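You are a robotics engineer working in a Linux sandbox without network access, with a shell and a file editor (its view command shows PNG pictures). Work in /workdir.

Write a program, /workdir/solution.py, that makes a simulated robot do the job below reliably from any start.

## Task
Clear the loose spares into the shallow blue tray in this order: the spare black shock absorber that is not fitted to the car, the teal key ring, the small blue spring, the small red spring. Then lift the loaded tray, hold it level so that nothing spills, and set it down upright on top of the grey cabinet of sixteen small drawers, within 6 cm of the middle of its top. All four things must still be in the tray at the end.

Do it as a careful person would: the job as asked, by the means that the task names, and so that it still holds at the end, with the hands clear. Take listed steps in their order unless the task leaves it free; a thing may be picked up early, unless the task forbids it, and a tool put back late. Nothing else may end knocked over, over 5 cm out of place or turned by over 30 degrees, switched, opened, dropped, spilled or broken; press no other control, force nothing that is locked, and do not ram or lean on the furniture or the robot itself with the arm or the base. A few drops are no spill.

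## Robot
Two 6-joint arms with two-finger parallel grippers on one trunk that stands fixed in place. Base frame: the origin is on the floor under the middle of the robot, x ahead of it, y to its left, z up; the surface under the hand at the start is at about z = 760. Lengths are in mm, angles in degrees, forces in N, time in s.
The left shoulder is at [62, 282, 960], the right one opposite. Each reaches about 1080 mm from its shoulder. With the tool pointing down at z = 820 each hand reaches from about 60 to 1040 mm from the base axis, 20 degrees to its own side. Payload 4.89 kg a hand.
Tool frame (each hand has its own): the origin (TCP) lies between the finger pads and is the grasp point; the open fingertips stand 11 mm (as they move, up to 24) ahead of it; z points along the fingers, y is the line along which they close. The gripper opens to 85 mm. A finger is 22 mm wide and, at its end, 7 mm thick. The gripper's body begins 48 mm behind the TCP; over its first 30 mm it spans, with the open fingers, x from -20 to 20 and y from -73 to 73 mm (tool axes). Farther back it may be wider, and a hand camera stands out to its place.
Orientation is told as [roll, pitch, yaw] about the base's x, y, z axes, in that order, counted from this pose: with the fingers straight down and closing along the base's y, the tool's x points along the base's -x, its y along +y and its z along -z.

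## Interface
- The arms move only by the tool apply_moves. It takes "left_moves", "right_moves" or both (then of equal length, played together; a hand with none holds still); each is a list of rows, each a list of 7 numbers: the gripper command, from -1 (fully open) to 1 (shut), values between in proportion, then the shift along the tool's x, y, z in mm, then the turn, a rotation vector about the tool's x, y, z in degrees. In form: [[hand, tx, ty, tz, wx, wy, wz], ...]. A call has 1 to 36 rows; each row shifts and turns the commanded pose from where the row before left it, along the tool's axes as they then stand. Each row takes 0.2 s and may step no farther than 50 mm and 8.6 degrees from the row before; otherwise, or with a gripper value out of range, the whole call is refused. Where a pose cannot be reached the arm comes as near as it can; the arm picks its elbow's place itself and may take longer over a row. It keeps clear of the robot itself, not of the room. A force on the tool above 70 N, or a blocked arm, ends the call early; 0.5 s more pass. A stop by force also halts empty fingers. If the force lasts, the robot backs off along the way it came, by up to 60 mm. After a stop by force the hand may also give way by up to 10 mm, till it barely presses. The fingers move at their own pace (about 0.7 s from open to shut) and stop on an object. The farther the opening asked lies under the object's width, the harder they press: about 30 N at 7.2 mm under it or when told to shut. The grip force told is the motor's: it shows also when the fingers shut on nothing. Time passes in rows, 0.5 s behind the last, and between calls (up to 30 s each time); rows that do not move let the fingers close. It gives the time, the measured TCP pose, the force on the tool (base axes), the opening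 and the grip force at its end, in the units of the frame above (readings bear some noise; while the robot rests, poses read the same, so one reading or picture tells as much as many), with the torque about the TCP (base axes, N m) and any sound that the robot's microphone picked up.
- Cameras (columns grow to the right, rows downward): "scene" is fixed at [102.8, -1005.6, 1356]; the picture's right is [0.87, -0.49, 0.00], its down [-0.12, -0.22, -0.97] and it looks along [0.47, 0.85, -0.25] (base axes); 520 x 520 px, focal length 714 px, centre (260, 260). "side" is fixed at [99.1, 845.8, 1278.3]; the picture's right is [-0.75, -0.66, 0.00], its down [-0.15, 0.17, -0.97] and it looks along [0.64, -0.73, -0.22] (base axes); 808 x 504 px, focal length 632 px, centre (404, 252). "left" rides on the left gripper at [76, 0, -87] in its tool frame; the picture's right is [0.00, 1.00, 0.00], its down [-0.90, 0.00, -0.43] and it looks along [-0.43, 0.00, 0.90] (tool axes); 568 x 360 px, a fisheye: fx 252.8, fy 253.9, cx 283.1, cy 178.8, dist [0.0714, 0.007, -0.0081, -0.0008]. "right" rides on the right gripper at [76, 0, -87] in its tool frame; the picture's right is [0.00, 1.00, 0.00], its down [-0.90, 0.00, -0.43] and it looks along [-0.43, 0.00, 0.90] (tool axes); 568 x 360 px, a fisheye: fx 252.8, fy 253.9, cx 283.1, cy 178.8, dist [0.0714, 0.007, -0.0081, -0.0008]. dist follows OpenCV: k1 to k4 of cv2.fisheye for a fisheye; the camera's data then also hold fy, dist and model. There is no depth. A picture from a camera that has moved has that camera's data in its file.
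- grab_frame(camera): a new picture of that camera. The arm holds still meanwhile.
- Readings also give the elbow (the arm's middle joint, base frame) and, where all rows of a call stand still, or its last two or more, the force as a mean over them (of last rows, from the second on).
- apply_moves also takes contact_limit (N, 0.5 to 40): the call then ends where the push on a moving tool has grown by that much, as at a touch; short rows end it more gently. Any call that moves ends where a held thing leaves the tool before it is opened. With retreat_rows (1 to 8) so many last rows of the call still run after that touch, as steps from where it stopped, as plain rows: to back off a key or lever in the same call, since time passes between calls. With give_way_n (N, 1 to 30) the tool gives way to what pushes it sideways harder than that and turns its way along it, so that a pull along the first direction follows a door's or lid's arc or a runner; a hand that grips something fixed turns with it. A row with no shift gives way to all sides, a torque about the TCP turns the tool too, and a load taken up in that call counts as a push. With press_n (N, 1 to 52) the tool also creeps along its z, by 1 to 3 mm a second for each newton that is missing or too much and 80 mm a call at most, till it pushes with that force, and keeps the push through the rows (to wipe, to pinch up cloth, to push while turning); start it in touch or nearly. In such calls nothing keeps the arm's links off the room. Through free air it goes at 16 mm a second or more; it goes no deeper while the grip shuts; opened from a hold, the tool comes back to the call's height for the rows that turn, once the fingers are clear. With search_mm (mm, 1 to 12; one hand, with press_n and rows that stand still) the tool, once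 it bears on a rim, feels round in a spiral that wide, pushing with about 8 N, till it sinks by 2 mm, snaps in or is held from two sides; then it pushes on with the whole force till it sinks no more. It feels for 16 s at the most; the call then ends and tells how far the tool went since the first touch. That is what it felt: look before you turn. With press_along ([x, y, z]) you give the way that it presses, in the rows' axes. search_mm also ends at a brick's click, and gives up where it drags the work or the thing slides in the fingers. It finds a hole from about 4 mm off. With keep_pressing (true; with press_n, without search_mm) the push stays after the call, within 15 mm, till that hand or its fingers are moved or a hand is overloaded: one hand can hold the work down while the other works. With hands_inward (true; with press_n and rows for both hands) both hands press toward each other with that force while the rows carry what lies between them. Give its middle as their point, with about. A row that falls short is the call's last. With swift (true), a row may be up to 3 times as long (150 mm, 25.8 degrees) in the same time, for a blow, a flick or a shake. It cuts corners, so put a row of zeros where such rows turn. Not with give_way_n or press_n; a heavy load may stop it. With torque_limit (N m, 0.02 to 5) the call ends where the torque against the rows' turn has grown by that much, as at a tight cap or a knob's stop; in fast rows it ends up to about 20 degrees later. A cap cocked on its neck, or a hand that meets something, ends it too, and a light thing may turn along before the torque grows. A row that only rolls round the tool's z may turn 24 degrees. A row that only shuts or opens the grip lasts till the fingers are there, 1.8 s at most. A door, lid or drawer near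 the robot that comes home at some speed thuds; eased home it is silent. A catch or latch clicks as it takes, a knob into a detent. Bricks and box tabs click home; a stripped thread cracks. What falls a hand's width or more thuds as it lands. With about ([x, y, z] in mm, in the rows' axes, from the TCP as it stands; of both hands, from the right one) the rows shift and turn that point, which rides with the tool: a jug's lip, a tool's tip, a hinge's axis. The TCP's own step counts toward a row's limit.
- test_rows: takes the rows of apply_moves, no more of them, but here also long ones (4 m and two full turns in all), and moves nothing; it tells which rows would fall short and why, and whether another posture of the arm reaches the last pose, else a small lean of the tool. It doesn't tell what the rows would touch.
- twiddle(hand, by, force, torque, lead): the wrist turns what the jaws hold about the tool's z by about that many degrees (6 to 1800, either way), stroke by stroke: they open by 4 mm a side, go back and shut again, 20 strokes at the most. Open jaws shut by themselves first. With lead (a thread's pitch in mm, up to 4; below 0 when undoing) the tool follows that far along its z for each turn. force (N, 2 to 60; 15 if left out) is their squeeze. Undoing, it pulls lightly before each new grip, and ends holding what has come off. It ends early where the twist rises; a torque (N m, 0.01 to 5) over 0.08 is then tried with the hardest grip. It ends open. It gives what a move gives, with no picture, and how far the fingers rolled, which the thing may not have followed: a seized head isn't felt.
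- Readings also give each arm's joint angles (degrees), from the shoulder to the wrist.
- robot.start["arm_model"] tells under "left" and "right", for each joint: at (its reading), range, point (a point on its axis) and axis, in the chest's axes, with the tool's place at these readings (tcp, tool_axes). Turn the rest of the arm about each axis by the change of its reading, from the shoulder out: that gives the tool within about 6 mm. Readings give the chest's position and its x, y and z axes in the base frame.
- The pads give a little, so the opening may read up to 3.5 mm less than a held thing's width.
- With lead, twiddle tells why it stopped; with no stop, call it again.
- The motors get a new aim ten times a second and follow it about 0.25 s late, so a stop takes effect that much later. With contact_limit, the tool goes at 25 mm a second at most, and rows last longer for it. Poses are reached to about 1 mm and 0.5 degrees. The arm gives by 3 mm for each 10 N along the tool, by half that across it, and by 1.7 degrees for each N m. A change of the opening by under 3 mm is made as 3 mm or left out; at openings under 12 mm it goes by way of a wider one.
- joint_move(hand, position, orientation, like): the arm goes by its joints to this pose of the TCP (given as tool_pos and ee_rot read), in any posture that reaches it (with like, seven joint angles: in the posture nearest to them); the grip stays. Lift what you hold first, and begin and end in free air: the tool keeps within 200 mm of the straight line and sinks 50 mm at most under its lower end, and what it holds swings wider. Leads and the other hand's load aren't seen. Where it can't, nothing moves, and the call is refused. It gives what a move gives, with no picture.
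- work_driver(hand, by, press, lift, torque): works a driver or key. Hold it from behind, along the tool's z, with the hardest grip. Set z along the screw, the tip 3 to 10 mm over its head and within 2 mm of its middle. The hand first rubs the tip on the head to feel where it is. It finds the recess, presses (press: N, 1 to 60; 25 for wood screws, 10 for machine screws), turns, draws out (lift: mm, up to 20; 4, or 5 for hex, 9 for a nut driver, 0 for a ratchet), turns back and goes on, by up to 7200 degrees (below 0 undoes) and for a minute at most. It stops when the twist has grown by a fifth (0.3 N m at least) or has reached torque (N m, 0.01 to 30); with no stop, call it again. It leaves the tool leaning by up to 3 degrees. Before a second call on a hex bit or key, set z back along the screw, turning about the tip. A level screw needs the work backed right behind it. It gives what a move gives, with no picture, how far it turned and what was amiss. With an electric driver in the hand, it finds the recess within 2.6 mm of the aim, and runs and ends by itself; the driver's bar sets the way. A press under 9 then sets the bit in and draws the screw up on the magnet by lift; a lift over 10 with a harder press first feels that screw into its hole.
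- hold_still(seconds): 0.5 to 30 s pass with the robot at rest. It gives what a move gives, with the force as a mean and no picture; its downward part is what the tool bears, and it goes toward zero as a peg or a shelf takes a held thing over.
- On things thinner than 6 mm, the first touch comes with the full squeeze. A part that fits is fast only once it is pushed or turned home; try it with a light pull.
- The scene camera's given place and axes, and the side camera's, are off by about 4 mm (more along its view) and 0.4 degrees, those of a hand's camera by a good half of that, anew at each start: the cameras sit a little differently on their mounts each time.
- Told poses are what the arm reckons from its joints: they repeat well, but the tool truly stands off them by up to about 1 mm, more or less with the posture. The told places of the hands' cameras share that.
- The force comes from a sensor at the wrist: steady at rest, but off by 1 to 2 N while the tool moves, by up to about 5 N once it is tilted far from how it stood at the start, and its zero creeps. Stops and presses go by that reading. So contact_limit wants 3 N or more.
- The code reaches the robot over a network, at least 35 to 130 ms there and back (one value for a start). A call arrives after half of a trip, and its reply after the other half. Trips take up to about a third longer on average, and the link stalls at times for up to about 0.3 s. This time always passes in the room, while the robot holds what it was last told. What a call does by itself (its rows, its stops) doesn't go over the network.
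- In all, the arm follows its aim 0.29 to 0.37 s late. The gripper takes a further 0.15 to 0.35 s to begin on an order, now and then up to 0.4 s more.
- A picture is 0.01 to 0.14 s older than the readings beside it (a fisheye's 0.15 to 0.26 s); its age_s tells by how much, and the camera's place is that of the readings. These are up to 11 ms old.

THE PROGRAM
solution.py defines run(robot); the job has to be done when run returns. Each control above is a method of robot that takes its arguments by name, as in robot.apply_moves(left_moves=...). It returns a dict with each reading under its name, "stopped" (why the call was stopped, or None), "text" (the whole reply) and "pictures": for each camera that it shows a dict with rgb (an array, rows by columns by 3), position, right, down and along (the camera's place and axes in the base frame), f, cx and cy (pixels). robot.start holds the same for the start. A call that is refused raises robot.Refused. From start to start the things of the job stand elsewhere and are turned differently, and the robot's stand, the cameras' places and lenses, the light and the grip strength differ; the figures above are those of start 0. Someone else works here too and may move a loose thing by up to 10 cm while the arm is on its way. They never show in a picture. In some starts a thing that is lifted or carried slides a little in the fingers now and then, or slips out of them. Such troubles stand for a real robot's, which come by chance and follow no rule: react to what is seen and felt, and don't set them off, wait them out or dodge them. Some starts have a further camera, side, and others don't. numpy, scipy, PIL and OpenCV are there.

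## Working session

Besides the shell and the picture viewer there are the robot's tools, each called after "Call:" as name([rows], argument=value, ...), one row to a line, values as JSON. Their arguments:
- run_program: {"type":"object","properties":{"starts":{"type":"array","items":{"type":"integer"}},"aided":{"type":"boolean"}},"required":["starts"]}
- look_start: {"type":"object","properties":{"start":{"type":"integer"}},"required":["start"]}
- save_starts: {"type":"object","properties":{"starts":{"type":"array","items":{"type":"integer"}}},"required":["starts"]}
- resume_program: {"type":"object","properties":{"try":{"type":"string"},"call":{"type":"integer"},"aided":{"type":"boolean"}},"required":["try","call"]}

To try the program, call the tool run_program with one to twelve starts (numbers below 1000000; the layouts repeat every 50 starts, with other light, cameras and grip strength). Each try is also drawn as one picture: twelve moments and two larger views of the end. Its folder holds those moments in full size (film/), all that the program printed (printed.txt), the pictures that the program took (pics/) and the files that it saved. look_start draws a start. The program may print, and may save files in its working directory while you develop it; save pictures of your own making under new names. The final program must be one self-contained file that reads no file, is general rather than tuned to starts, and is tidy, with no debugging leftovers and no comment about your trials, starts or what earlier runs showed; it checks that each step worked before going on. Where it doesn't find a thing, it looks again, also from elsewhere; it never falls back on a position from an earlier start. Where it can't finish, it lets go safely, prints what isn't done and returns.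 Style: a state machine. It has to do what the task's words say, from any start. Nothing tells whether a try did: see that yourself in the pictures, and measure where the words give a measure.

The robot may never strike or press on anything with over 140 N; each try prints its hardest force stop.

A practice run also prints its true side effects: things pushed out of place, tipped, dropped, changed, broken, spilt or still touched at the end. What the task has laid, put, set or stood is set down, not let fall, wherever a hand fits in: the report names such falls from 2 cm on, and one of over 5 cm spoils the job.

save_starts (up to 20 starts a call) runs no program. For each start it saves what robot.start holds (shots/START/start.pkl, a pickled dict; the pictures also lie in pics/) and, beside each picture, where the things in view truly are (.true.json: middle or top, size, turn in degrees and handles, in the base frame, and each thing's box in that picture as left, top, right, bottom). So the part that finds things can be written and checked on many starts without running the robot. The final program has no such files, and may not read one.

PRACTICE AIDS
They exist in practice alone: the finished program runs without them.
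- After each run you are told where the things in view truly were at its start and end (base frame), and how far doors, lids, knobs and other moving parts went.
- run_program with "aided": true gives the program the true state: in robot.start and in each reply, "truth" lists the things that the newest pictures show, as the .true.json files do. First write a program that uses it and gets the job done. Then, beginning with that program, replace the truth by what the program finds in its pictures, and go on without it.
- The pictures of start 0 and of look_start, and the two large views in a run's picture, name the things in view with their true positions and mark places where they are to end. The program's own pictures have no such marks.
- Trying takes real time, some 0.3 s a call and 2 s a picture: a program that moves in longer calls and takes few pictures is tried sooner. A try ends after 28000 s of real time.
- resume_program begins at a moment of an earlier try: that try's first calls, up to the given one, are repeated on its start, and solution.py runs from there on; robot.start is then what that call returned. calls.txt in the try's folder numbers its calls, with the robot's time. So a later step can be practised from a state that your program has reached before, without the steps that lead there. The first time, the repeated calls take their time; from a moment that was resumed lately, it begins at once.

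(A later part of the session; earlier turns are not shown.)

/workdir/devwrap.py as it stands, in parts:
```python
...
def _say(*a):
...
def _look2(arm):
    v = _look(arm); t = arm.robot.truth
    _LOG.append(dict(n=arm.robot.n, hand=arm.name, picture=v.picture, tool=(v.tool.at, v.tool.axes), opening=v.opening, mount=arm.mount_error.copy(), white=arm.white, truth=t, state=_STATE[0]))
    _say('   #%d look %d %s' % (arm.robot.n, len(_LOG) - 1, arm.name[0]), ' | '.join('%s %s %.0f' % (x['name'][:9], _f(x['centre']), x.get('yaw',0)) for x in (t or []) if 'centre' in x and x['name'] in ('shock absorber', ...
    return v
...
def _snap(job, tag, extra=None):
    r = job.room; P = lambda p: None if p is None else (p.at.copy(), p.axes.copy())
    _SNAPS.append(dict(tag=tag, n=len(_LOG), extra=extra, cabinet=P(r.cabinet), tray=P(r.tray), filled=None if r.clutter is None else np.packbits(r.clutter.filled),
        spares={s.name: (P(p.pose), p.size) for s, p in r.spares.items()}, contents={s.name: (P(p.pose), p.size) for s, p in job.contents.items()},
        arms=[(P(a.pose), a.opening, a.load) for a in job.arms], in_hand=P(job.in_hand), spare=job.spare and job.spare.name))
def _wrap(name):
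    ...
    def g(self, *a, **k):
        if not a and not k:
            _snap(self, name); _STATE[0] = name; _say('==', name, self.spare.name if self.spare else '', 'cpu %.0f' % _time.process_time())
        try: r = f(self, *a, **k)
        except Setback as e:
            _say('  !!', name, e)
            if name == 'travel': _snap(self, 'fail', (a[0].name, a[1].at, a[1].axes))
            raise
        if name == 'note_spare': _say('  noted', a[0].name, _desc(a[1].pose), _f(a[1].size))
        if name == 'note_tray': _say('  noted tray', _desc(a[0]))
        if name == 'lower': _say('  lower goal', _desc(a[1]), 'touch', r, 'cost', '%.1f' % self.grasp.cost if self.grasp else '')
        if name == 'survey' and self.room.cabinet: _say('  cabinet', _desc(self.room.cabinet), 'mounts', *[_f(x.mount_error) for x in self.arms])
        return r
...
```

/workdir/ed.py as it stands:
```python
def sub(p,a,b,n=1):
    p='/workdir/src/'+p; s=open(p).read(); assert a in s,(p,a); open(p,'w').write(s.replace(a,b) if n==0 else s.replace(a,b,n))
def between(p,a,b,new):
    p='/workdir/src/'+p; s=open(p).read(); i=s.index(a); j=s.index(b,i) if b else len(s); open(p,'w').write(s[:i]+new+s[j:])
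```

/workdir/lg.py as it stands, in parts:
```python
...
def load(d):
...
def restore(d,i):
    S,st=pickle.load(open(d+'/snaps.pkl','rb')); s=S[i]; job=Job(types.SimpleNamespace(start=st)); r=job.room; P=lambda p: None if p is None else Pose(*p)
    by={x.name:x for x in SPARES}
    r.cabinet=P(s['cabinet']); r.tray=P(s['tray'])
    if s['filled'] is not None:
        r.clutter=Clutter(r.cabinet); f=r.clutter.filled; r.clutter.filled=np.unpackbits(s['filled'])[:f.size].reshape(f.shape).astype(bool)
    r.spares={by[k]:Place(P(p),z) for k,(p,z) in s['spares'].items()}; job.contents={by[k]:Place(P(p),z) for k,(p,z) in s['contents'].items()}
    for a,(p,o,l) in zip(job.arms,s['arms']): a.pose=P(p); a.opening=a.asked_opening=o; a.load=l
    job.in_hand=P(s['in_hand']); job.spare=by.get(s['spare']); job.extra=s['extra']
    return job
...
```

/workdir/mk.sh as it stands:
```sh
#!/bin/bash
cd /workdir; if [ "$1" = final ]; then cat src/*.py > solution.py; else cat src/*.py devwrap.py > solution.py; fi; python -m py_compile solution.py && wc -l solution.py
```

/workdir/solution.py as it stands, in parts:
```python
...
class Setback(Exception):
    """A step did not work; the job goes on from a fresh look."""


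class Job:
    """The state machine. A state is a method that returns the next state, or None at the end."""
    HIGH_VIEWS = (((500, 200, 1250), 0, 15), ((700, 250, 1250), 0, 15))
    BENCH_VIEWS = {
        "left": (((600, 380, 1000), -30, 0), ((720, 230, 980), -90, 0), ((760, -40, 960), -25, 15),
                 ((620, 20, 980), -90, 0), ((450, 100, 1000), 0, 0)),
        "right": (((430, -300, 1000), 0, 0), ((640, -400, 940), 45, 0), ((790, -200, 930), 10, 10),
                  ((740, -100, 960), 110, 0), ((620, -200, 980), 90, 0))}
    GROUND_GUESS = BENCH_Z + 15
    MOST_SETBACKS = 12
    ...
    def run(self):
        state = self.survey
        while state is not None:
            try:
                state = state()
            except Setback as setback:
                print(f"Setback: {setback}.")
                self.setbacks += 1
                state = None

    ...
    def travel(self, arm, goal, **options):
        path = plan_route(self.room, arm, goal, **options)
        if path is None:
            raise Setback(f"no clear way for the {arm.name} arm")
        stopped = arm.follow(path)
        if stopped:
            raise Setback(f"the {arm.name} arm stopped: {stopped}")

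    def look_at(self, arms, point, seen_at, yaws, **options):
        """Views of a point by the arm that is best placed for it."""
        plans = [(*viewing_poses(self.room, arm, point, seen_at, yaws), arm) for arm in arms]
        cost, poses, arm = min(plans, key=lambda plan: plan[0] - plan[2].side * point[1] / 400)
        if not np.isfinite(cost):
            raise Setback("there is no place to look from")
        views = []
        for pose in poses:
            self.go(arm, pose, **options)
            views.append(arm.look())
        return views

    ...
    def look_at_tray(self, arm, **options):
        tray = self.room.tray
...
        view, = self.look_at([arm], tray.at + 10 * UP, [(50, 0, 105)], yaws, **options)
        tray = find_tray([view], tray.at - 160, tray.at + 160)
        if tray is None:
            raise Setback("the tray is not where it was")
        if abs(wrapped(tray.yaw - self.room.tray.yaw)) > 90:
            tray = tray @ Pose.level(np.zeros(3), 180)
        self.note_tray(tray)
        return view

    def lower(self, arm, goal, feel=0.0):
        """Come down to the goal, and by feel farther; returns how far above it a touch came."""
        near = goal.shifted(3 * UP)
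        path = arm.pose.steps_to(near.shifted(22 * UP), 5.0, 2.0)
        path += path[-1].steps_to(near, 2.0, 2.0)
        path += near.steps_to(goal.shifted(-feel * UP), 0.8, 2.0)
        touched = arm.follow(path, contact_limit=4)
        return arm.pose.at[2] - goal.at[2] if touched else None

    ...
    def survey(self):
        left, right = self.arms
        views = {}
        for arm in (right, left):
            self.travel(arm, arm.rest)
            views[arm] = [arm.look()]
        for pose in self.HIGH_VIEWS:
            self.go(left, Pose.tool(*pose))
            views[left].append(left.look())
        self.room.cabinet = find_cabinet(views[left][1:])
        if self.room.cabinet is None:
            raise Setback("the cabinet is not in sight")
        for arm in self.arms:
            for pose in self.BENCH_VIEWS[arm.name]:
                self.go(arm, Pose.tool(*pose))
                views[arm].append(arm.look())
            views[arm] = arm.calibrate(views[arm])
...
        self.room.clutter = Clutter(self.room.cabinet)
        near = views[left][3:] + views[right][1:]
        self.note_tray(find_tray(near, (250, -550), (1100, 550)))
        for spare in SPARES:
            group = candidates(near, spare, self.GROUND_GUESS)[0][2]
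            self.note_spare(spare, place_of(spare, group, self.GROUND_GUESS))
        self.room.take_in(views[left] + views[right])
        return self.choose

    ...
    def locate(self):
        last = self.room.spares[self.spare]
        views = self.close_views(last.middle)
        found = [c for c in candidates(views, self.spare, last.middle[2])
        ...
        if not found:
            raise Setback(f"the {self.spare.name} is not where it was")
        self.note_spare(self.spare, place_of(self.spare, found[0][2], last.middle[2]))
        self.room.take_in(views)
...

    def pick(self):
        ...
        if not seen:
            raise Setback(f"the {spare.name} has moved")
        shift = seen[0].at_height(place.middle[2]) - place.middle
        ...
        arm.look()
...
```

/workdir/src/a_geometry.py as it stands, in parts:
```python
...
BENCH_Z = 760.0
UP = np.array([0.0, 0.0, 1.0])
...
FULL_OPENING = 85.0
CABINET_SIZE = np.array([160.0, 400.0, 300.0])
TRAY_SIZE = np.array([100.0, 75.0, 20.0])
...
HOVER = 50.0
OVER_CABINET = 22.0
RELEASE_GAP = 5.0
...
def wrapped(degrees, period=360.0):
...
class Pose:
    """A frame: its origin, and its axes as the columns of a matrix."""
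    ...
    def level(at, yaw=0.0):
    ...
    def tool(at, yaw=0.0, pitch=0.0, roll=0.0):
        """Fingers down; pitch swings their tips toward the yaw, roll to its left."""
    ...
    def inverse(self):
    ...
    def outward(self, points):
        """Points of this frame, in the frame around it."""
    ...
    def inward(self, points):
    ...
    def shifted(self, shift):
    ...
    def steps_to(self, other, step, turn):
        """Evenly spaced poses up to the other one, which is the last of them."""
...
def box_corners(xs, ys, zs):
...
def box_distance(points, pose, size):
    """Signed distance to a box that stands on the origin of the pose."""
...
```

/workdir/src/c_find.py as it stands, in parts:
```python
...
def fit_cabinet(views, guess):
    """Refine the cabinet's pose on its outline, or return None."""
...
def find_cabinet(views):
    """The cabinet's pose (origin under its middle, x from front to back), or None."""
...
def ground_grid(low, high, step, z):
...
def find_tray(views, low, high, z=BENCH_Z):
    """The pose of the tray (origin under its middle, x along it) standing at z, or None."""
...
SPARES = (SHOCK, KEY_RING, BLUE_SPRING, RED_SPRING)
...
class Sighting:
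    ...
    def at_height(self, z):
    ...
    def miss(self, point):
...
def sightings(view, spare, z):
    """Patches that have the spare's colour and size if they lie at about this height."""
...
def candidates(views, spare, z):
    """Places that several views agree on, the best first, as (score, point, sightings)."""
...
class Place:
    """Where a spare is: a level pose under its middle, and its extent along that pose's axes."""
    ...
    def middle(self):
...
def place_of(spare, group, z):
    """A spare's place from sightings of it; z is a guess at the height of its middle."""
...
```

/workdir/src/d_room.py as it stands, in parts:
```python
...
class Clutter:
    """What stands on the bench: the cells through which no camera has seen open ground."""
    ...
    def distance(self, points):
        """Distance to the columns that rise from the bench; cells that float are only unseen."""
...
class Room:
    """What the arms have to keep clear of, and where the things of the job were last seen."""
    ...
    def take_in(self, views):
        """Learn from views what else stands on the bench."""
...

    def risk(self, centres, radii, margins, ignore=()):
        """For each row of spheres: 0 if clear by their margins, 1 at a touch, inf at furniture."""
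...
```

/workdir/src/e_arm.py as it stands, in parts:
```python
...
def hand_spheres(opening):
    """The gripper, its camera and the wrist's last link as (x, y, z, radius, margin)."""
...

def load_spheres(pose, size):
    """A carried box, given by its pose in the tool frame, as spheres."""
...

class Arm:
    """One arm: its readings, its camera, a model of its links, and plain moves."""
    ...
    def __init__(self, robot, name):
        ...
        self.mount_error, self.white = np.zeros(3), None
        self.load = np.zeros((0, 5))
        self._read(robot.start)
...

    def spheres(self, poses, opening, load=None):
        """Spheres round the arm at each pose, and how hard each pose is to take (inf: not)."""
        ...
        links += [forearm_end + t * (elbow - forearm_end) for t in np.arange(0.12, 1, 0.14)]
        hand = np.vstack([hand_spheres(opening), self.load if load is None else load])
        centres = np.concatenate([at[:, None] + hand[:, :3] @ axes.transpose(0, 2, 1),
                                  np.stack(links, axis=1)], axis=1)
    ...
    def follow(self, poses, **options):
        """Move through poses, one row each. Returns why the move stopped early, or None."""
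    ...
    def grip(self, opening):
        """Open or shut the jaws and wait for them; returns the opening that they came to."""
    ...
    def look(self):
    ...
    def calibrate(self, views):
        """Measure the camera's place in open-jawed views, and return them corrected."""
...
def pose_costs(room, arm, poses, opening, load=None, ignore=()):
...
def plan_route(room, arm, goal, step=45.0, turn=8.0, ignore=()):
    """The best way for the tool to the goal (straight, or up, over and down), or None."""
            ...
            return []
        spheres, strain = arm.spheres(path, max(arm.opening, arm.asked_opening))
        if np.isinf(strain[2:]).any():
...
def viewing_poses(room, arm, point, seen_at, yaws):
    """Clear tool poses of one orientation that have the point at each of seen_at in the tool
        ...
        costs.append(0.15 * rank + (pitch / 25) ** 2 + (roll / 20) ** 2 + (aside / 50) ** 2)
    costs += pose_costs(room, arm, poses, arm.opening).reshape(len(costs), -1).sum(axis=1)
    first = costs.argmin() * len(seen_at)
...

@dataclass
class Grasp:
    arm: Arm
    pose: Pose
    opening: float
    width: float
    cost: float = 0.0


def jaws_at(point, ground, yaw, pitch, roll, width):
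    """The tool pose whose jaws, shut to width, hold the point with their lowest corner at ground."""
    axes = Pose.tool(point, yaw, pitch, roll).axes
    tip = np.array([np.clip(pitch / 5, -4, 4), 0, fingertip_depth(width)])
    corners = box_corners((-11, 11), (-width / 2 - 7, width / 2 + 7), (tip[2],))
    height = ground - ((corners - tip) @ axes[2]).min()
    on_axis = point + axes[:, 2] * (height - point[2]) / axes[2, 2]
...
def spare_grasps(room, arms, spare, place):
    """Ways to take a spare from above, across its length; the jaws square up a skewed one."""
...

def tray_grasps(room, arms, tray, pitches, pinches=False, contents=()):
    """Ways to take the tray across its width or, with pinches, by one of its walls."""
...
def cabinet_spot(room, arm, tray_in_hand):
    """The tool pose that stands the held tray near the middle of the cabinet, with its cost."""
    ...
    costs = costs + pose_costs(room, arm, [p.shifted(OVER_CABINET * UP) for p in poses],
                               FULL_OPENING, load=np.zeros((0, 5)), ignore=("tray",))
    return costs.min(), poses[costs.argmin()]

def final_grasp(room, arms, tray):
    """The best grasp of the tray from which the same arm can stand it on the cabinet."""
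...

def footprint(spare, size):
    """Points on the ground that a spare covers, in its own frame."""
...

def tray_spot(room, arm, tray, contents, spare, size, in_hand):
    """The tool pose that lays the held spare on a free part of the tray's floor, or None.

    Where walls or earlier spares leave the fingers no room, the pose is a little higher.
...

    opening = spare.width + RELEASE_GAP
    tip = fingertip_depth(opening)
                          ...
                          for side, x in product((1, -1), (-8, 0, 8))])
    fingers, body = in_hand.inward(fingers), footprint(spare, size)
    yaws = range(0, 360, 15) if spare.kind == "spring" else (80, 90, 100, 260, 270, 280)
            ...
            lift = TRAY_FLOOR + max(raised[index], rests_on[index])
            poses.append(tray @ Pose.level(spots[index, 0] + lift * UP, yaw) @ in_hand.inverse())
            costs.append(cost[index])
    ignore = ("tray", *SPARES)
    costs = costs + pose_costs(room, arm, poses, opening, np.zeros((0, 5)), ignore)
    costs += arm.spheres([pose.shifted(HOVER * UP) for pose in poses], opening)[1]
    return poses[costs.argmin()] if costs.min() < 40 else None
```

```bash
cd /workdir && python - <<'E'
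from ed import *
between('e_arm.py','def load_spheres','class Arm','''@dataclass
class Load:
    """What a hand holds: a box standing on a pose in the tool frame, and the jaws' opening."""
    pose: Pose
    size: np.ndarray
    width: float

    def spheres(self):
        radius = min(self.size) / 2
        spans = [np.linspace(radius - s / 2, s / 2 - radius, int(s / 20) + 1) for s in self.size]
        centres = self.pose.outward(box_corners(*spans[:2], (self.size[2] / 2,)))
        return np.column_stack([centres, np.tile([radius, 8], (len(centres), 1))])


''')
sub('e_arm.py','self.load = np.zeros((0, 5))','self.load = None')
sub('e_arm.py','def spheres(self, poses, opening, load=None):','def spheres(self, poses, opening, load=None):')
sub('e_arm.py','''        hand = np.vstack([hand_spheres(opening), self.load if load is None else load])
''','''        hand = np.vstack([hand_spheres(opening)] + ([load.spheres()] if load else []))
''')
sub('e_arm.py','''arm.spheres(path, max(arm.opening, arm.asked_opening))''','''arm.spheres(path, arm.opening, arm.load)''')
sub('e_arm.py','pose_costs(room, arm, poses, arm.opening).reshape','pose_costs(room, arm, poses, arm.opening, arm.load).reshape')
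sub('e_arm.py','FULL_OPENING, load=np.zeros((0, 5)), ignore=("tray",))','FULL_OPENING, ignore=("tray",))')
sub('e_arm.py','pose_costs(room, arm, poses, opening, np.zeros((0, 5)), ignore)','pose_costs(room, arm, poses, opening, ignore=ignore)')
sub('e_arm.py','''def tray_spot(room, arm, tray, contents, spare, size, in_hand):
    """The tool pose that lays the held spare on a free part of the tray's floor, or None.
''','''def tray_spot(room, arm, contents, spare, load):
    """The tool pose that lays the held spare on a free part of the tray's floor, with its cost.
''')
sub('e_arm.py','opening = spare.width + RELEASE_GAP','opening = load.width + RELEASE_GAP')
sub('e_arm.py','in_hand.inward(fingers), footprint(spare, size)','load.pose.inward(fingers), footprint(spare, load.size)')
sub('e_arm.py','''            poses.append(tray @ Pose.level(spots[index, 0] + lift * UP, yaw) @ in_hand.inverse())
''','''            spot = Pose.level(spots[index, 0] + lift * UP, yaw)
            poses.append(room.tray @ spot @ load.pose.inverse())
''')
sub('e_arm.py','return poses[costs.argmin()] if costs.min() < 40 else None','return costs.min(), poses[costs.argmin()]')
sub('e_arm.py','pinches=False, contents=()','pinches=False')
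sub('e_arm.py','''def footprint''','''def tray_handicap(room, arms, tray):
    """How awkward it is to load the tray where it stands, and to take it up from there."""
    grasp = final_grasp(room, arms, tray)
    over = [tray @ Pose.tool([x, 0, 30], yaw) for x in (-20, 20) for yaw in (90, -90)]
    loading = [pose_costs(room, arm, over, 25.0, ignore=("tray",)).reshape(2, 2).min(axis=1).max()
               for arm in arms]
    return (grasp.cost if grasp else np.inf) + loading[1]


def better_stand(room, arms, grasp):
    """A clear, handy place on the bench to which this grasp can bring the tray, or None."""
    spots = ground_grid((460, -200), (760, 260), 15.0, BENCH_Z).reshape(-1, 3)
    clearance = room.gaps(spots + 8 * UP, ignore=("tray",))
    merit = np.minimum(clearance, 130) - 0.1 * np.linalg.norm(spots - room.tray.at, axis=1)
    in_hand = grasp.pose.inverse() @ room.tray
    best_cost, best = np.inf, None
    for spot, turn in product(spots[np.argsort(-merit)[:12:4]], range(-90, 91, 30)):
        tray = Pose.level(spot, room.tray.yaw + turn)
        cost = (turn / 150) ** 2 + pose_costs(room, grasp.arm, [tray @ in_hand.inverse()],
                                              grasp.opening, ignore=("tray",))[0]
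        if cost < best_cost:
            cost += tray_handicap(room, arms, tray)
        if cost < best_cost:
            best_cost, best = cost, tray
    return best


def footprint''')
between('d_room.py','    def risk',None,'''    def gaps(self, points, ignore=()):
        """Distance to the nearest thing that stands on the bench."""
        boxes = [(place.pose, place.size) for spare, place in self.spares.items()
                 if spare not in ignore]
        if self.cabinet is not None:
            boxes.append((self.cabinet, CABINET_SIZE))
        if self.tray is not None and "tray" not in ignore:
            boxes.append((self.tray, TRAY_SIZE))
        gaps = np.full(points.shape[:-1], 200.0) if self.clutter is None else self.clutter.distance(points)
        for box in boxes:
            gaps = np.minimum(gaps, box_distance(points, *box))
        return gaps

    def risk(self, centres, radii, margins, ignore=()):
        """For each row of spheres: 0 if clear by their margins, 1 at a touch, inf at furniture."""
        furniture = box_distance(centres, *self.UNSEEN_CORNER)
        if self.cabinet is not None:
            furniture = np.minimum(furniture,
                                   box_distance(centres, self.cabinet, CABINET_SIZE + [6, 0, 0]))
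        gaps = np.minimum(self.gaps(centres, ignore), furniture - margins / 2)
        gaps = np.where(margins > 10, np.minimum(gaps, centres[..., 2] - BENCH_Z), gaps)
        risk = np.maximum(1 - (gaps - radii) / margins, 0)
        hits = (furniture - radii < margins / 2 - 3).any(axis=-1)
        return np.where(hits, np.inf, risk.max(axis=-1) + 0.03 * risk.sum(axis=-1))
''')
E
cat > src/f_job.py <<'E'


# ---------------------------------------------------------------- the job

class Setback(Exception):
    """A step did not work; the job goes on from a fresh look."""


class Job:
    """The state machine. A state is a method that returns the next state, or None at the end."""
    HIGH_VIEWS = (((500, 200, 1250), 0, 15), ((700, 250, 1250), 0, 15))
    BENCH_VIEWS = {
        "left": (((600, 380, 1000), -30, 0), ((720, 230, 980), -90, 0), ((760, -40, 960), -25, 15),
                 ((620, 20, 980), -90, 0), ((450, 100, 1000), 0, 0)),
        "right": (((430, -300, 1000), 0, 0), ((640, -400, 940), 45, 0), ((790, -200, 930), 10, 10),
                  ((740, -100, 960), 110, 0), ((620, -200, 980), 90, 0))}
    GROUND_GUESS = BENCH_Z + 15
    MOST_SETBACKS = 8

    def __init__(self, robot):
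        self.arms = Arm(robot, "left"), Arm(robot, "right")
        self.room = Room()
        self.contents = {}
        self.spare = self.arm = self.grasp = None
        self.setbacks = self.tray_shifts = 0

    def run(self):
        state = self.survey
        while state is not None:
            try:
                state = state()
            except Setback as setback:
                print(f"Setback: {setback}.")
                self.setbacks += 1
                state = self.recover if self.setbacks < self.MOST_SETBACKS else None

    # ---- moves and looks that the states share

    def go(self, arm, goal, **options):
        for other in self.arms:
            if other is not arm and np.linalg.norm(other.pose.at - other.rest.at) > 20:
                self.travel(other, other.rest)
        self.travel(arm, goal, **options)

    def travel(self, arm, goal, **options):
        pace = {"step": 25.0, "turn": 5.0} if arm.load else {}
        path = plan_route(self.room, arm, goal, **pace, **options)
        if path is None:
            raise Setback(f"there is no clear way for the {arm.name} arm")
        stopped = arm.follow(path)
        self.check_grip(arm)
        if stopped:
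            raise Setback(f"the {arm.name} arm stopped: {stopped}")

    def check_grip(self, arm):
        if arm.load and arm.opening < 0.6 * arm.load.width:
            below = arm.pose @ arm.load.pose
            below = Pose.level([*below.at[:2], BENCH_Z], below.yaw)
            if self.spare:
                self.room.spares[self.spare] = Place(below, arm.load.size)
            else:
                self.room.tray = below
            arm.load = None
            raise Setback(f"the {self.spare.name if self.spare else 'tray'} is not in the hand")

    def look_at(self, arms, point, seen_at, yaws):
        """Views of a point by the arm that is best placed for it."""
        plans = [(*viewing_poses(self.room, arm, point, seen_at, yaws), arm) for arm in arms]
        cost, poses, arm = min(plans, key=lambda plan: plan[0] - plan[2].side * point[1] / 400)
        if not np.isfinite(cost):
            raise Setback("there is no place to look from")
        views = []
        for pose in poses:
            self.go(arm, pose)
            views.append(arm.look())
        return views

    def note_spare(self, spare, place):
        self.room.spares[spare] = place

    def note_tray(self, tray):
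        self.room.tray = tray

    def look_at_tray(self, arm):
        last = self.room.tray
        yaws = sorted(range(-150, 151, 30), key=lambda yaw: abs(wrapped(yaw - arm.pose.yaw - 180)))
        for seen_at in ((50, 0, 105), (40, 0, 220), (90, 120, 220), (0, -120, 220)):
            view, = self.look_at([arm], last.at + 10 * UP, [seen_at], yaws)
            tray = find_tray([view], last.at - 190, last.at + 190, last.at[2])
            if tray is not None:
                turn = 180 * (abs(wrapped(tray.yaw - last.yaw)) > 90)
                self.note_tray(tray @ Pose.level(np.zeros(3), turn))
                if seen_at[2] > 150 or np.linalg.norm(tray.at - last.at) > 30:
                    return self.look_at_tray(arm)
                return view
        raise Setback("the tray is not where it was")

    def lower(self, arm, goal, feel=0.0):
        """Come down to the goal, and by feel farther; returns how far above it a touch came."""
        near = goal.shifted(3 * UP)
        path = arm.pose.steps_to(near.shifted(18 * UP), 5.0, 2.0)
        path += path[-1].steps_to(near, 2.0, 2.0)
        path += near.steps_to(goal.shifted(-feel * UP), 0.8, 2.0)
        arm.follow(path, contact_limit=4)
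        self.check_grip(arm)
        return arm.pose.at[2] - goal.at[2]

    def close_on(self, arm, pose, size, width):
        arm.grip(0)
        arm.load = Load(arm.pose.inverse() @ pose, size, max(arm.opening, width - 4))
        self.check_grip(arm)

    def release(self, arm, opening):
        arm.grip(opening)
        pose, arm.load = arm.pose @ arm.load.pose, None
        return pose

    # ---- states

    def survey(self):
        left, right = self.arms
        views = {}
        for arm in (right, left):
            self.travel(arm, arm.rest)
            views[arm] = [arm.look()]
        for pose in self.HIGH_VIEWS:
            self.go(left, Pose.tool(*pose))
            views[left].append(left.look())
        self.room.cabinet = find_cabinet(views[left][1:])
        if self.room.cabinet is None:
            raise Setback("the cabinet is not in sight")
        for arm in self.arms:
            for pose in self.BENCH_VIEWS[arm.name]:
                self.go(arm, Pose.tool(*pose))
                views[arm].append(arm.look())
            views[arm] = arm.calibrate(views[arm])
        self.room.cabinet = fit_cabinet(views[left] + views[right], self.room.cabinet)
        self.room.clutter = Clutter(self.room.cabinet)
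        near = views[left][3:] + views[right][1:]
        self.note_tray(find_tray(near, (250, -550), (1100, 550)))
        for spare in SPARES:
            group = candidates(near, spare, self.GROUND_GUESS)[0][2]
            self.note_spare(spare, place_of(spare, group, self.GROUND_GUESS))
        self.room.take_in(views[left] + views[right])
        return self.choose

    def choose(self):
        self.spare = None
        if self.tray_shifts < 3 and tray_handicap(self.room, self.arms, self.room.tray) > 2.5:
            return self.shift_tray
        self.spare = next((spare for spare in SPARES if spare not in self.contents), None)
        return self.locate if self.spare else self.take_tray

    def locate(self):
        last = self.room.spares[self.spare]
        for height, yaws in ((125, (0, -30, 30, -60, 60, -90, 90)), (190, (90, -90, 60, -60, 0))):
            views = self.look_at(self.arms, last.middle, ((30, 55, height), (30, -55, height)), yaws)
            found = [c for c in candidates(views, self.spare, last.middle[2])
                     if len(c[2]) > 1 and np.linalg.norm(c[1] - last.middle) < 200]
            if found:
                place = place_of(self.spare, found[0][2], last.middle[2])
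                self.note_spare(self.spare, place)
                self.room.take_in(views)
                near = height < 150 and np.linalg.norm(place.middle - last.middle) < 40
                return self.pick if near else self.locate
        raise Setback(f"the {self.spare.name} is not where it was")

    def pick(self):
        spare, place = self.spare, self.room.spares[self.spare]
        grasp = self.grasp = spare_grasps(self.room, self.arms, spare, place)[0]
        arm = self.arm = grasp.arm
        arm.grip(grasp.opening)
        self.go(arm, grasp.pose.shifted(HOVER * UP))
        seen = [s for s in sightings(arm.look(), spare, place.middle[2]) if s.miss(place.middle) < 6]
        if not seen:
            raise Setback(f"the {spare.name} has moved")
        shift = seen[0].at_height(place.middle[2]) - place.middle
        place.pose, goal = place.pose.shifted(shift), grasp.pose.shifted(shift)
        above = self.lower(arm, goal, feel=0 if place.upright else 10)
        if above > 5:
            raise Setback(f"something is in the way of the {spare.name}")
        if not place.upright:
            place.pose = place.pose.shifted((above + 1) * UP)
            arm.shift(1.5 * UP)
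        self.close_on(arm, place.pose, place.size, spare.width)
        del self.room.spares[spare]
        arm.shift(HOVER * UP, step=8)
        self.check_grip(arm)
        arm.look()
        return self.put

    def put(self):
        spare, arm = self.spare, self.arm
        self.look_at_tray(arm)
        cost, goal = tray_spot(self.room, arm, self.contents, spare, arm.load)
        self.go(arm, goal.shifted(35 * UP))
        arm.look()
        if self.lower(arm, goal, feel=3) > 11:
            raise Setback(f"the {spare.name} met something above the tray's floor")
        size = arm.load.size
        self.contents[spare] = Place(
            self.room.tray.inverse() @ self.release(arm, arm.opening + RELEASE_GAP), size)
        arm.shift(HOVER * UP, step=8)
        arm.grip(FULL_OPENING)
        self.look_at_tray(arm)
        return self.choose

    def grip_tray(self, grasp):
        arm = self.arm = grasp.arm
        self.grasp = grasp
        arm.grip(grasp.opening)
        self.go(arm, grasp.pose.shifted(HOVER * UP))
        arm.look()
        if self.lower(arm, grasp.pose) > 3:
            raise Setback("something is in the way of the tray")
        self.close_on(arm, self.room.tray, TRAY_SIZE, grasp.width)
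        self.room.tray = None
        arm.shift(30 * UP, step=5)
        self.check_grip(arm)
        arm.look()

    def shift_tray(self):
        self.tray_shifts += 1
        arm = tray_grasps(self.room, self.arms, self.room.tray, (-20, 0, 20), True)[0].arm
        self.look_at_tray(arm)
        grasp = tray_grasps(self.room, [arm], self.room.tray, (-20, 0, 20), True)[0]
        stand = better_stand(self.room, self.arms, grasp)
        self.grip_tray(grasp)
        goal = stand @ arm.load.pose.inverse()
        self.go(arm, goal.shifted(30 * UP))
        arm.look()
        self.lower(arm, goal, feel=6)
        self.release(arm, grasp.opening)
        self.note_tray(stand)
        arm.shift(HOVER * UP, step=8)
        arm.grip(FULL_OPENING)
        self.look_at_tray(arm)
        return self.choose

    def take_tray(self):
        arm = final_grasp(self.room, self.arms, self.room.tray).arm
        arm.grip(FULL_OPENING)
        self.look_at_tray(arm)
        self.grip_tray(final_grasp(self.room, [arm], self.room.tray))
        return self.set_tray

    def set_tray(self):
        arm = self.arm
        goal = cabinet_spot(self.room, arm, arm.load.pose)[1]
        self.go(arm, goal.shifted(OVER_CABINET * UP))
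        arm.look()
        self.lower(arm, goal, feel=8)
        self.release(arm, FULL_OPENING)
        arm.shift(-70 * arm.pose.axes[:, 2], step=8)
        arm.look()
        self.travel(arm, arm.rest)
        return None

    def recover(self):
        for arm in self.arms:
            if not arm.load and arm.opening < 12:
                arm.grip(25)
            if arm.pose.at[2] < BENCH_Z + 80:
                arm.shift(HOVER * UP, step=8)
            if arm.load:
                return self.put if self.spare else self.set_tray
            arm.grip(FULL_OPENING)
        return self.choose


def run(robot):
    Job(robot).run()
E
python - <<'E'
s=open('/workdir/devwrap.py').read()
s=s.replace("arms=[(P(a.pose), a.opening, a.load) for a in job.arms], in_hand=P(job.in_hand),","arms=[(P(a.pose), a.opening, a.load and (P(a.load.pose), a.load.size, a.load.width)) for a in job.arms],")
s=s.replace("'touch', r,","'above %.1f' % r,")
s=s.replace("            _say('  !!', name, e)\n","            if not hasattr(e, 'said'): _say('  !!', name, e); e.said = 1\n")
s=s.replace("x.get('yaw',0))","x.get('yaw',0)) + (' tilt %.0f' % x['tilt'] if x.get('tilt') else '')")
open('/workdir/devwrap.py','w').write(s)
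s=open('/workdir/lg.py').read()
s=s.replace("a.load=l\n","a.load=l and Load(P(l[0]),l[1],l[2])\n").replace("job.in_hand=P(s['in_hand']); ","")
open('/workdir/lg.py','w').write(s)
E
./mk.sh
```

```text
1428 solution.py
```

Call:
run_program(starts=[11], aided=true)

```text
start 11: the program ran to its end; ended at 250 s after 134 calls; force stops 0; side effects: none; picture: runs/010_start11/film.png
truly, at the start (base frame, mm): shock absorber middle [834.0, -278.0, 781.0], turned -90.0 degrees; parts tray middle [633.0, -171.0, 770.0], turned -130.0 degrees; key ring middle [799.0, -100.0, 777.0], turned 24.0 degrees; shock spring middle [614.0, -77.0, 772.0], turned 158.0 degrees; shock spring middle [556.0, -78.0, 772.0], turned 142.0 degrees; small parts cabinet top top [935.0, 265.0, 1060.0], turned -90.0 degrees
truly, at the end (base frame, mm): shock absorber middle [915.0, 266.0, 1072.0], turned -71.0 degrees; parts tray middle [934.0, 264.0, 1070.0], turned 180.0 degrees; key ring middle [958.0, 263.0, 1067.0], turned -78.0 degrees; shock spring middle [935.0, 286.0, 1076.0], turned 106.0 degrees; shock spring middle [899.0, 246.0, 1076.0], turned 98.0 degrees; small parts cabinet top top [935.0, 265.0, 1060.0], turned -90.0 degrees; wire spool middle [350.0, -350.0, 775.0], turned -90.0 degrees
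truly, parts that move: upper wheel nuts drawer slides from 0 (shut) to 125 (open) mm: 0 at the start, 0 to 0 on the way, 0 at the end; drive pins drawer slides from 0 (shut) to 125 (open) mm: 0 at the start, 0 to 0 on the way, 0 at the end; upper washers drawer slides from 0 (shut) to 125 (open) mm: 0 at the start, 0 to 0 on the way, 0 at the end; upper screws drawer slides from 0 (shut) to 125 (open) mm: 0 at the start, 0 to 0 on the way, 0 at the end; lower wheel nuts drawer slides from 0 (shut) to 125 (open) mm: 0 at the start, 0 to 0 on the way, 0 at the end; shocks drawer slides from 0 (shut) to 125 (open) mm: 0 at the start, 0 to 0 on the way, 0 at the end; lower washers drawer slides from 0 (shut) to 125 (open) mm: 0 at the start, 0 to 0 on the way, 0 at the end; lower screws drawer slides from 0 (shut) to 125 (open) mm: 0 at the start, 0 to 0 on the way, 0 at the end
```

```bash
cd /workdir && cat > lo.sh <<'E'
#!/bin/bash
# lo.sh run start from-pattern [to-pattern]: compact log
sed -n "/${3:-noted tray}/,/${4:-XXXX}/p" /workdir/runs/$(printf %03d $1)_start$2/log.txt | grep -v "^== choose" | grep -Ev "look [0-9]+ [lr] $" | sed -E 's/stopped in row ([0-9]+) \((left|right) hand\): /STOP\1 /; s/the force on the tool changed.*/touch/; s/apply //; s/^ +/ /' | cut -c1-${W:-170}
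E
chmod +x lo.sh; ./lo.sh 10 11 "locate key"
```

```text
== locate key ring cpu 11
 #52 r n6 t94 [823.0 -159.7 901.6] [-0.3 -0.1 0.2] w 84.8 0.1 F [-0.9 -0.4 -0.5] 
 #54 r n5 t96 [823.6 -50.9 902.7] [0.2 -0.1 0.1] w 84.8 0.1 F [-0.5 -0.6 -0.3] 
 noted key ring [795.1 -105.5 771.9] yaw 13.2 tilt 0.0 [44.0 17.0 7.0]
== pick key ring cpu 11
 #56 r n1 t98 [824.3 -50.9 903.0] [0.3 -0.1 0.1] w 31.7 0.1 F [-0.2 -0.8 -0.2] 
 #57 r n4 t100 [794.8 -105.0 847.2] [0.1 0.2 12.9] w 31.7 0.1 F [-0.5 1.0 0.0] 
 #59 r n33 t105 [794.3 -106.1 798.5] [0.0 -0.2 13.4] w 31.7 0.3 F [-0.1 0.4 0.6] STOP23 touch
 lower goal [794.4 -105.6 796.9] yaw 13 pitch -0 roll 0 above 1.6 cost 0.0
 #60 r n1 t106 [794.2 -106.2 799.5] [0.0 -0.1 13.4] w 31.7 0.1 F [0.2 0.5 -0.6] 
 #61 r n1 t108 [794.2 -106.1 799.8] [0.0 -0.1 13.4] w 18.2 37.6 F [0.1 0.2 0.3] 
 #62 r n7 t110 [794.1 -106.4 849.1] [-0.1 -0.1 13.4] w 18.2 37.6 F [-0.9 0.5 -1.0] 
 #63 look 24 r key ring [799.0 -101.0 826.0] 25
== put key ring cpu 12
 #64 r n8 t112 [683.9 -171.2 875.8] [0.1 0.1 0.2] w 18.2 37.4 F [0.0 0.4 -0.7] 
 #65 look 25 r key ring [690.0 -167.0 852.0] 12
 noted tray [634.1 -171.2 760.0] yaw 50.4 tilt 0.0
 #66 r n10 t115 [641.9 -151.7 824.0] [0.0 0.1 -39.7] w 18.2 37.7 F [0.5 0.0 0.4] 
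 #67 look 26 r key ring [649.0 -153.0 801.0] -28
 #68 r n21 t120 [642.1 -152.0 790.7] [-0.2 -0.6 -39.2] w 18.2 37.6 F [0.5 0.2 0.4] STOP19 touch
 lower goal [641.7 -152.1 789.3] yaw -39 pitch 0 roll 0 above 1.4 cost 0.0
 #69 r n1 t121 [642.0 -152.0 790.7] [-0.2 -0.6 -39.2] w 23.8 0.2 F [0.4 0.3 0.4] 
 #70 r n7 t123 [642.5 -151.9 840.3] [-0.2 -0.6 -39.2] w 23.8 0.1 F [0.5 0.8 -1.1] 
 #71 r n1 t125 [642.4 -151.9 840.3] [-0.2 -0.6 -39.2] w 85.1 0.0 F [0.4 0.9 -1.2] 
 #72 r n4 t127 [677.1 -196.6 875.6] [0.2 0.1 -30.2] w 85.1 0.0 F [-0.2 1.0 -0.8] 
 #73 look 27 r key ring [650.0 -153.0 767.0] -28
 noted tray [634.4 -171.4 760.0] yaw 50.4 tilt 0.0
== locate blue spring cpu 12
 #74 r n6 t129 [643.4 -132.9 896.4] [0.0 0.3 0.2] w 85.1 0.1 F [0.5 0.2 0.1] 
 #76 r n5 t131 [644.7 -22.2 897.1] [-0.1 -0.1 0.0] w 85.1 0.0 F [-0.1 -0.2 0.1] 
 noted blue spring [615.3 -77.2 760.0] yaw 0.0 tilt 0.0 [14.0 14.0 24.0]
== pick blue spring cpu 13
 #78 l n1 t133 [380.4 380.2 1199.6] [0.1 0.1 0.0] w 28.7 0.0 F [0.2 0.0 -0.3] 
 #79 r n14 t137 [378.7 -379.8 1199.0] [0.1 -0.2 0.0] w 85.1 0.1 F [0.7 1.0 -0.7] 
 #80 l n16 t141 [613.9 -77.7 843.0] [-0.1 0.0 -29.8] w 28.7 0.0 F [0.0 -0.1 -0.2] 
 #82 l n20 t146 [615.5 -78.4 793.1] [-0.2 0.0 -30.3] w 28.7 0.1 F [-0.3 0.4 0.4] 
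 lower goal [614.6 -78.7 793.0] yaw -30 pitch -0 roll 0 above 0.1 cost 0.0
 #83 l n1 t147 [615.5 -78.4 793.3] [-0.2 0.0 -30.3] w 14.9 37.5 F [0.2 0.0 0.7] 
 #84 l n7 t149 [615.2 -78.6 843.1] [-0.2 0.0 -30.3] w 14.9 38.3 F [0.3 0.2 -0.1] 
 #85 look 31 l shock spr [614.0 -77.0 822.0] 158
== put blue spring cpu 13
 #86 l n8 t152 [677.9 -196.7 874.0] [0.2 -0.1 -29.9] w 14.9 37.7 F [-0.3 1.1 0.1] 
 #87 look 32 l shock spr [677.0 -195.0 853.0] 159
 noted tray [634.2 -171.9 760.0] yaw 50.2 tilt 0.0
 #88 l n6 t154 [618.2 -157.0 840.0] [-0.2 0.1 -25.1] w 14.9 37.9 F [0.3 0.0 -0.1] 
 #89 look 33 l shock spr [617.0 -156.0 819.0] 163
 #90 l n21 t159 [618.4 -157.1 802.5] [-0.2 0.1 -25.2] w 14.9 37.9 F [0.0 0.3 0.5] 
 lower goal [618.2 -157.4 804.5] yaw -25 pitch -0 roll 0 above -2.0 cost 0.0
 #91 l n1 t161 [618.4 -157.1 802.5] [-0.2 0.1 -25.2] w 19.5 0.1 F [-0.2 0.5 0.6] 
 #92 l n7 t163 [618.3 -157.2 851.6] [-0.2 0.1 -25.2] w 19.5 0.0 F [0.2 -0.5 -0.1] 
 #93 l n1 t165 [618.2 -157.3 851.5] [-0.2 0.1 -25.2] w 84.8 0.1 F [0.0 0.0 -0.4] 
 #94 l n4 t167 [677.7 -196.5 874.9] [0.2 -0.1 -29.7] w 84.8 0.2 F [0.2 0.3 0.0] 
 #95 look 34 l shock abs [619.0 -183.0 772.0] -21 | parts tra [633.0 -169.0 770.0] -130 | key ring [649.0 -152.0 767.0] -28 | shock spr [616.0 -155.0 776.0] 156
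 noted tray [633.0 -170.6 760.0] yaw 50.1 tilt 0.0
== locate red spring cpu 14
 #96 l n19 t172 [382.5 380.6 1199.1] [-0.1 0.1 -0.4] w 84.8 0.1 F [0.0 -0.3 -0.2] 
 #97 r n12 t175 [585.1 -133.3 896.1] [-0.1 0.0 0.1] w 85.1 0.1 F [-0.8 0.4 0.4] 
 #99 r n5 t177 [586.3 -22.6 897.4] [0.0 0.4 0.0] w 85.1 0.2 F [-1.1 0.4 0.0] 
 noted red spring [556.8 -78.2 760.0] yaw 0.0 tilt 0.0 [14.0 14.0 24.0]
== pick red spring cpu 14
 #101 r n1 t179 [586.4 -23.0 897.5] [0.1 0.4 -0.2] w 29.0 0.1 F [-0.9 0.3 -0.5] 
 #102 r n4 t181 [556.9 -78.5 843.4] [0.2 -0.2 14.9] w 29.0 0.0 F [-0.2 1.4 -0.1] 
 #104 r n20 t186 [555.3 -78.1 793.1] [-0.4 0.0 14.8] w 29.0 0.1 F [-0.1 0.8 1.1] 
 lower goal [555.9 -78.2 793.0] yaw 15 pitch -0 roll 0 above 0.1 cost 0.0
 #105 r n1 t187 [555.8 -78.1 791.8] [-0.4 0.0 14.8] w 15.2 37.4 F [-0.4 1.0 1.0] 
 #106 r n7 t189 [555.3 -78.3 842.4] [-0.4 0.0 14.8] w 15.2 37.3 F [-0.9 0.2 -0.6] 
 #107 look 38 r shock spr [556.0 -78.0 822.0] 142
== put red spring cpu 15
 #108 r n9 t192 [683.8 -169.8 874.6] [0.0 0.1 0.1] w 15.2 38.1 F [-0.8 1.1 0.1] 
 #109 look 39 r shock spr [684.0 -170.0 855.0] 128
 noted tray [634.2 -169.1 760.0] yaw 50.2 tilt 0.0
 #110 r n7 t194 [624.7 -208.2 838.8] [-0.1 0.0 20.2] w 15.2 37.4 F [-0.1 0.3 0.4] 
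 #111 look 40 r shock spr [625.0 -208.0 819.0] 148
 #112 r n21 t199 [624.8 -208.2 804.2] [-0.6 0.1 19.7] w 15.2 37.5 F [-0.3 0.1 1.4] STOP21 touch
 lower goal [624.8 -208.2 804.5] yaw 20 pitch -0 roll 0 above -0.3 cost 0.0
 #113 r n1 t200 [624.8 -208.2 804.1] [-0.6 0.1 19.7] w 20.8 0.1 F [-0.6 0.3 1.0] 
 #114 r n7 t202 [624.8 -208.3 853.3] [-0.6 0.1 19.7] w 20.8 0.1 F [0.1 0.6 -0.3] 
 #115 r n1 t204 [624.8 -208.4 853.2] [-0.6 0.1 19.7] w 85.1 0.1 F [-0.1 0.7 -0.2] 
 #116 r n4 t206 [677.4 -144.3 875.5] [0.1 0.0 30.2] w 85.1 0.1 F [0.1 0.4 -0.6] 
 #117 look 41 r shock spr [625.0 -209.0 776.0] 148
 noted tray [634.5 -168.8 760.0] yaw 50.2 tilt 0.0
== take_tray  cpu 16
 #118 r n14 t210 [378.5 -379.8 1198.8] [0.2 -0.4 -0.1] w 85.1 0.1 F [-0.3 0.8 0.0] 
 #119 l n18 t214 [684.0 -167.6 873.4] [0.3 0.0 0.1] w 84.8 0.0 F [-0.3 0.2 -0.1] 
 noted tray [633.9 -170.1 760.0] yaw 50.1 tilt 0.0
 #121 l n12 t218 [634.6 -169.3 829.9] [0.1 -21.8 50.1] w 84.8 0.0 F [0.0 -0.2 -0.3] 
 #123 l n20 t223 [634.7 -170.0 779.9] [-0.3 -22.1 50.2] w 84.8 0.0 F [-0.3 -0.2 -0.2] 
 lower goal [634.2 -169.6 780.3] yaw 50 pitch 22 roll 0 above -0.4 cost 0.4
 #124 l n1 t225 [634.7 -170.0 780.2] [-0.3 -22.1 50.1] w 74.9 37.7 F [0.0 -0.6 -0.2] 
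 #125 l n7 t227 [634.5 -169.7 809.9] [-0.3 -22.1 50.2] w 74.9 37.7 F [0.3 -0.1 -1.9] 
 #126 look 44 l shock abs [620.0 -183.0 802.0] -21 | parts tra [634.0 -170.0 800.0] -130 | key ring [651.0 -152.0 797.0] -28 | shock spr [618.0 -156.0 806.0] 156 | shock 
== set_tray  cpu 16
 #127 l n36 t235 [770.1 196.7 1132.3] [-0.4 -21.9 7.5] w 74.9 37.5 F [-1.0 -0.9 -1.2] 
 #128 l n11 t238 [935.6 261.8 1102.0] [-0.3 -22.1 -0.1] w 74.9 37.8 F [-0.7 -0.3 -0.4] 
 #129 look 45 l shock abs [916.0 265.0 1093.0] -71 tilt 1 | parts tra [935.0 262.0 1091.0] 180 | key ring [959.0 261.0 1089.0] -78 | shock spr [935.0 284.0 1098.0] 106 | 
 #130 l n25 t242 [934.9 263.7 1080.4] [-0.2 -22.1 -0.1] w 74.9 37.3 F [-1.0 -0.8 0.7] STOP19 touch
 lower goal [934.9 264.1 1080.2] yaw 0 pitch 22 roll 0 above 0.2 cost 0.4
 #131 l n1 t244 [935.0 263.7 1080.3] [-0.2 -22.2 -0.1] w 85.1 0.1 F [-0.4 -0.6 -0.1] 
 #132 l n9 t246 [908.8 264.3 1145.5] [-0.2 -22.2 -0.1] w 85.1 0.1 F [-0.6 -0.3 -0.2] 
 #133 look 46 l shock abs [915.0 266.0 1072.0] -71 | parts tra [934.0 264.0 1070.0] 180 | key ring [958.0 263.0 1067.0] -78 | shock spr [935.0 286.0 1076.0] 106 | shock s
 #134 l n15 t250 [379.6 378.5 1201.5] [-0.3 -0.2 0.0] w 85.1 0.0 F [0.3 -0.3 -0.4] 
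```

```bash
cd /workdir && python lg.py runs/010_start11 "[24,26,27,31,33,34,40,41,43,44,45,46]" 4 1.2 "(134,0,434,300)"
```

```text
(no output)
```

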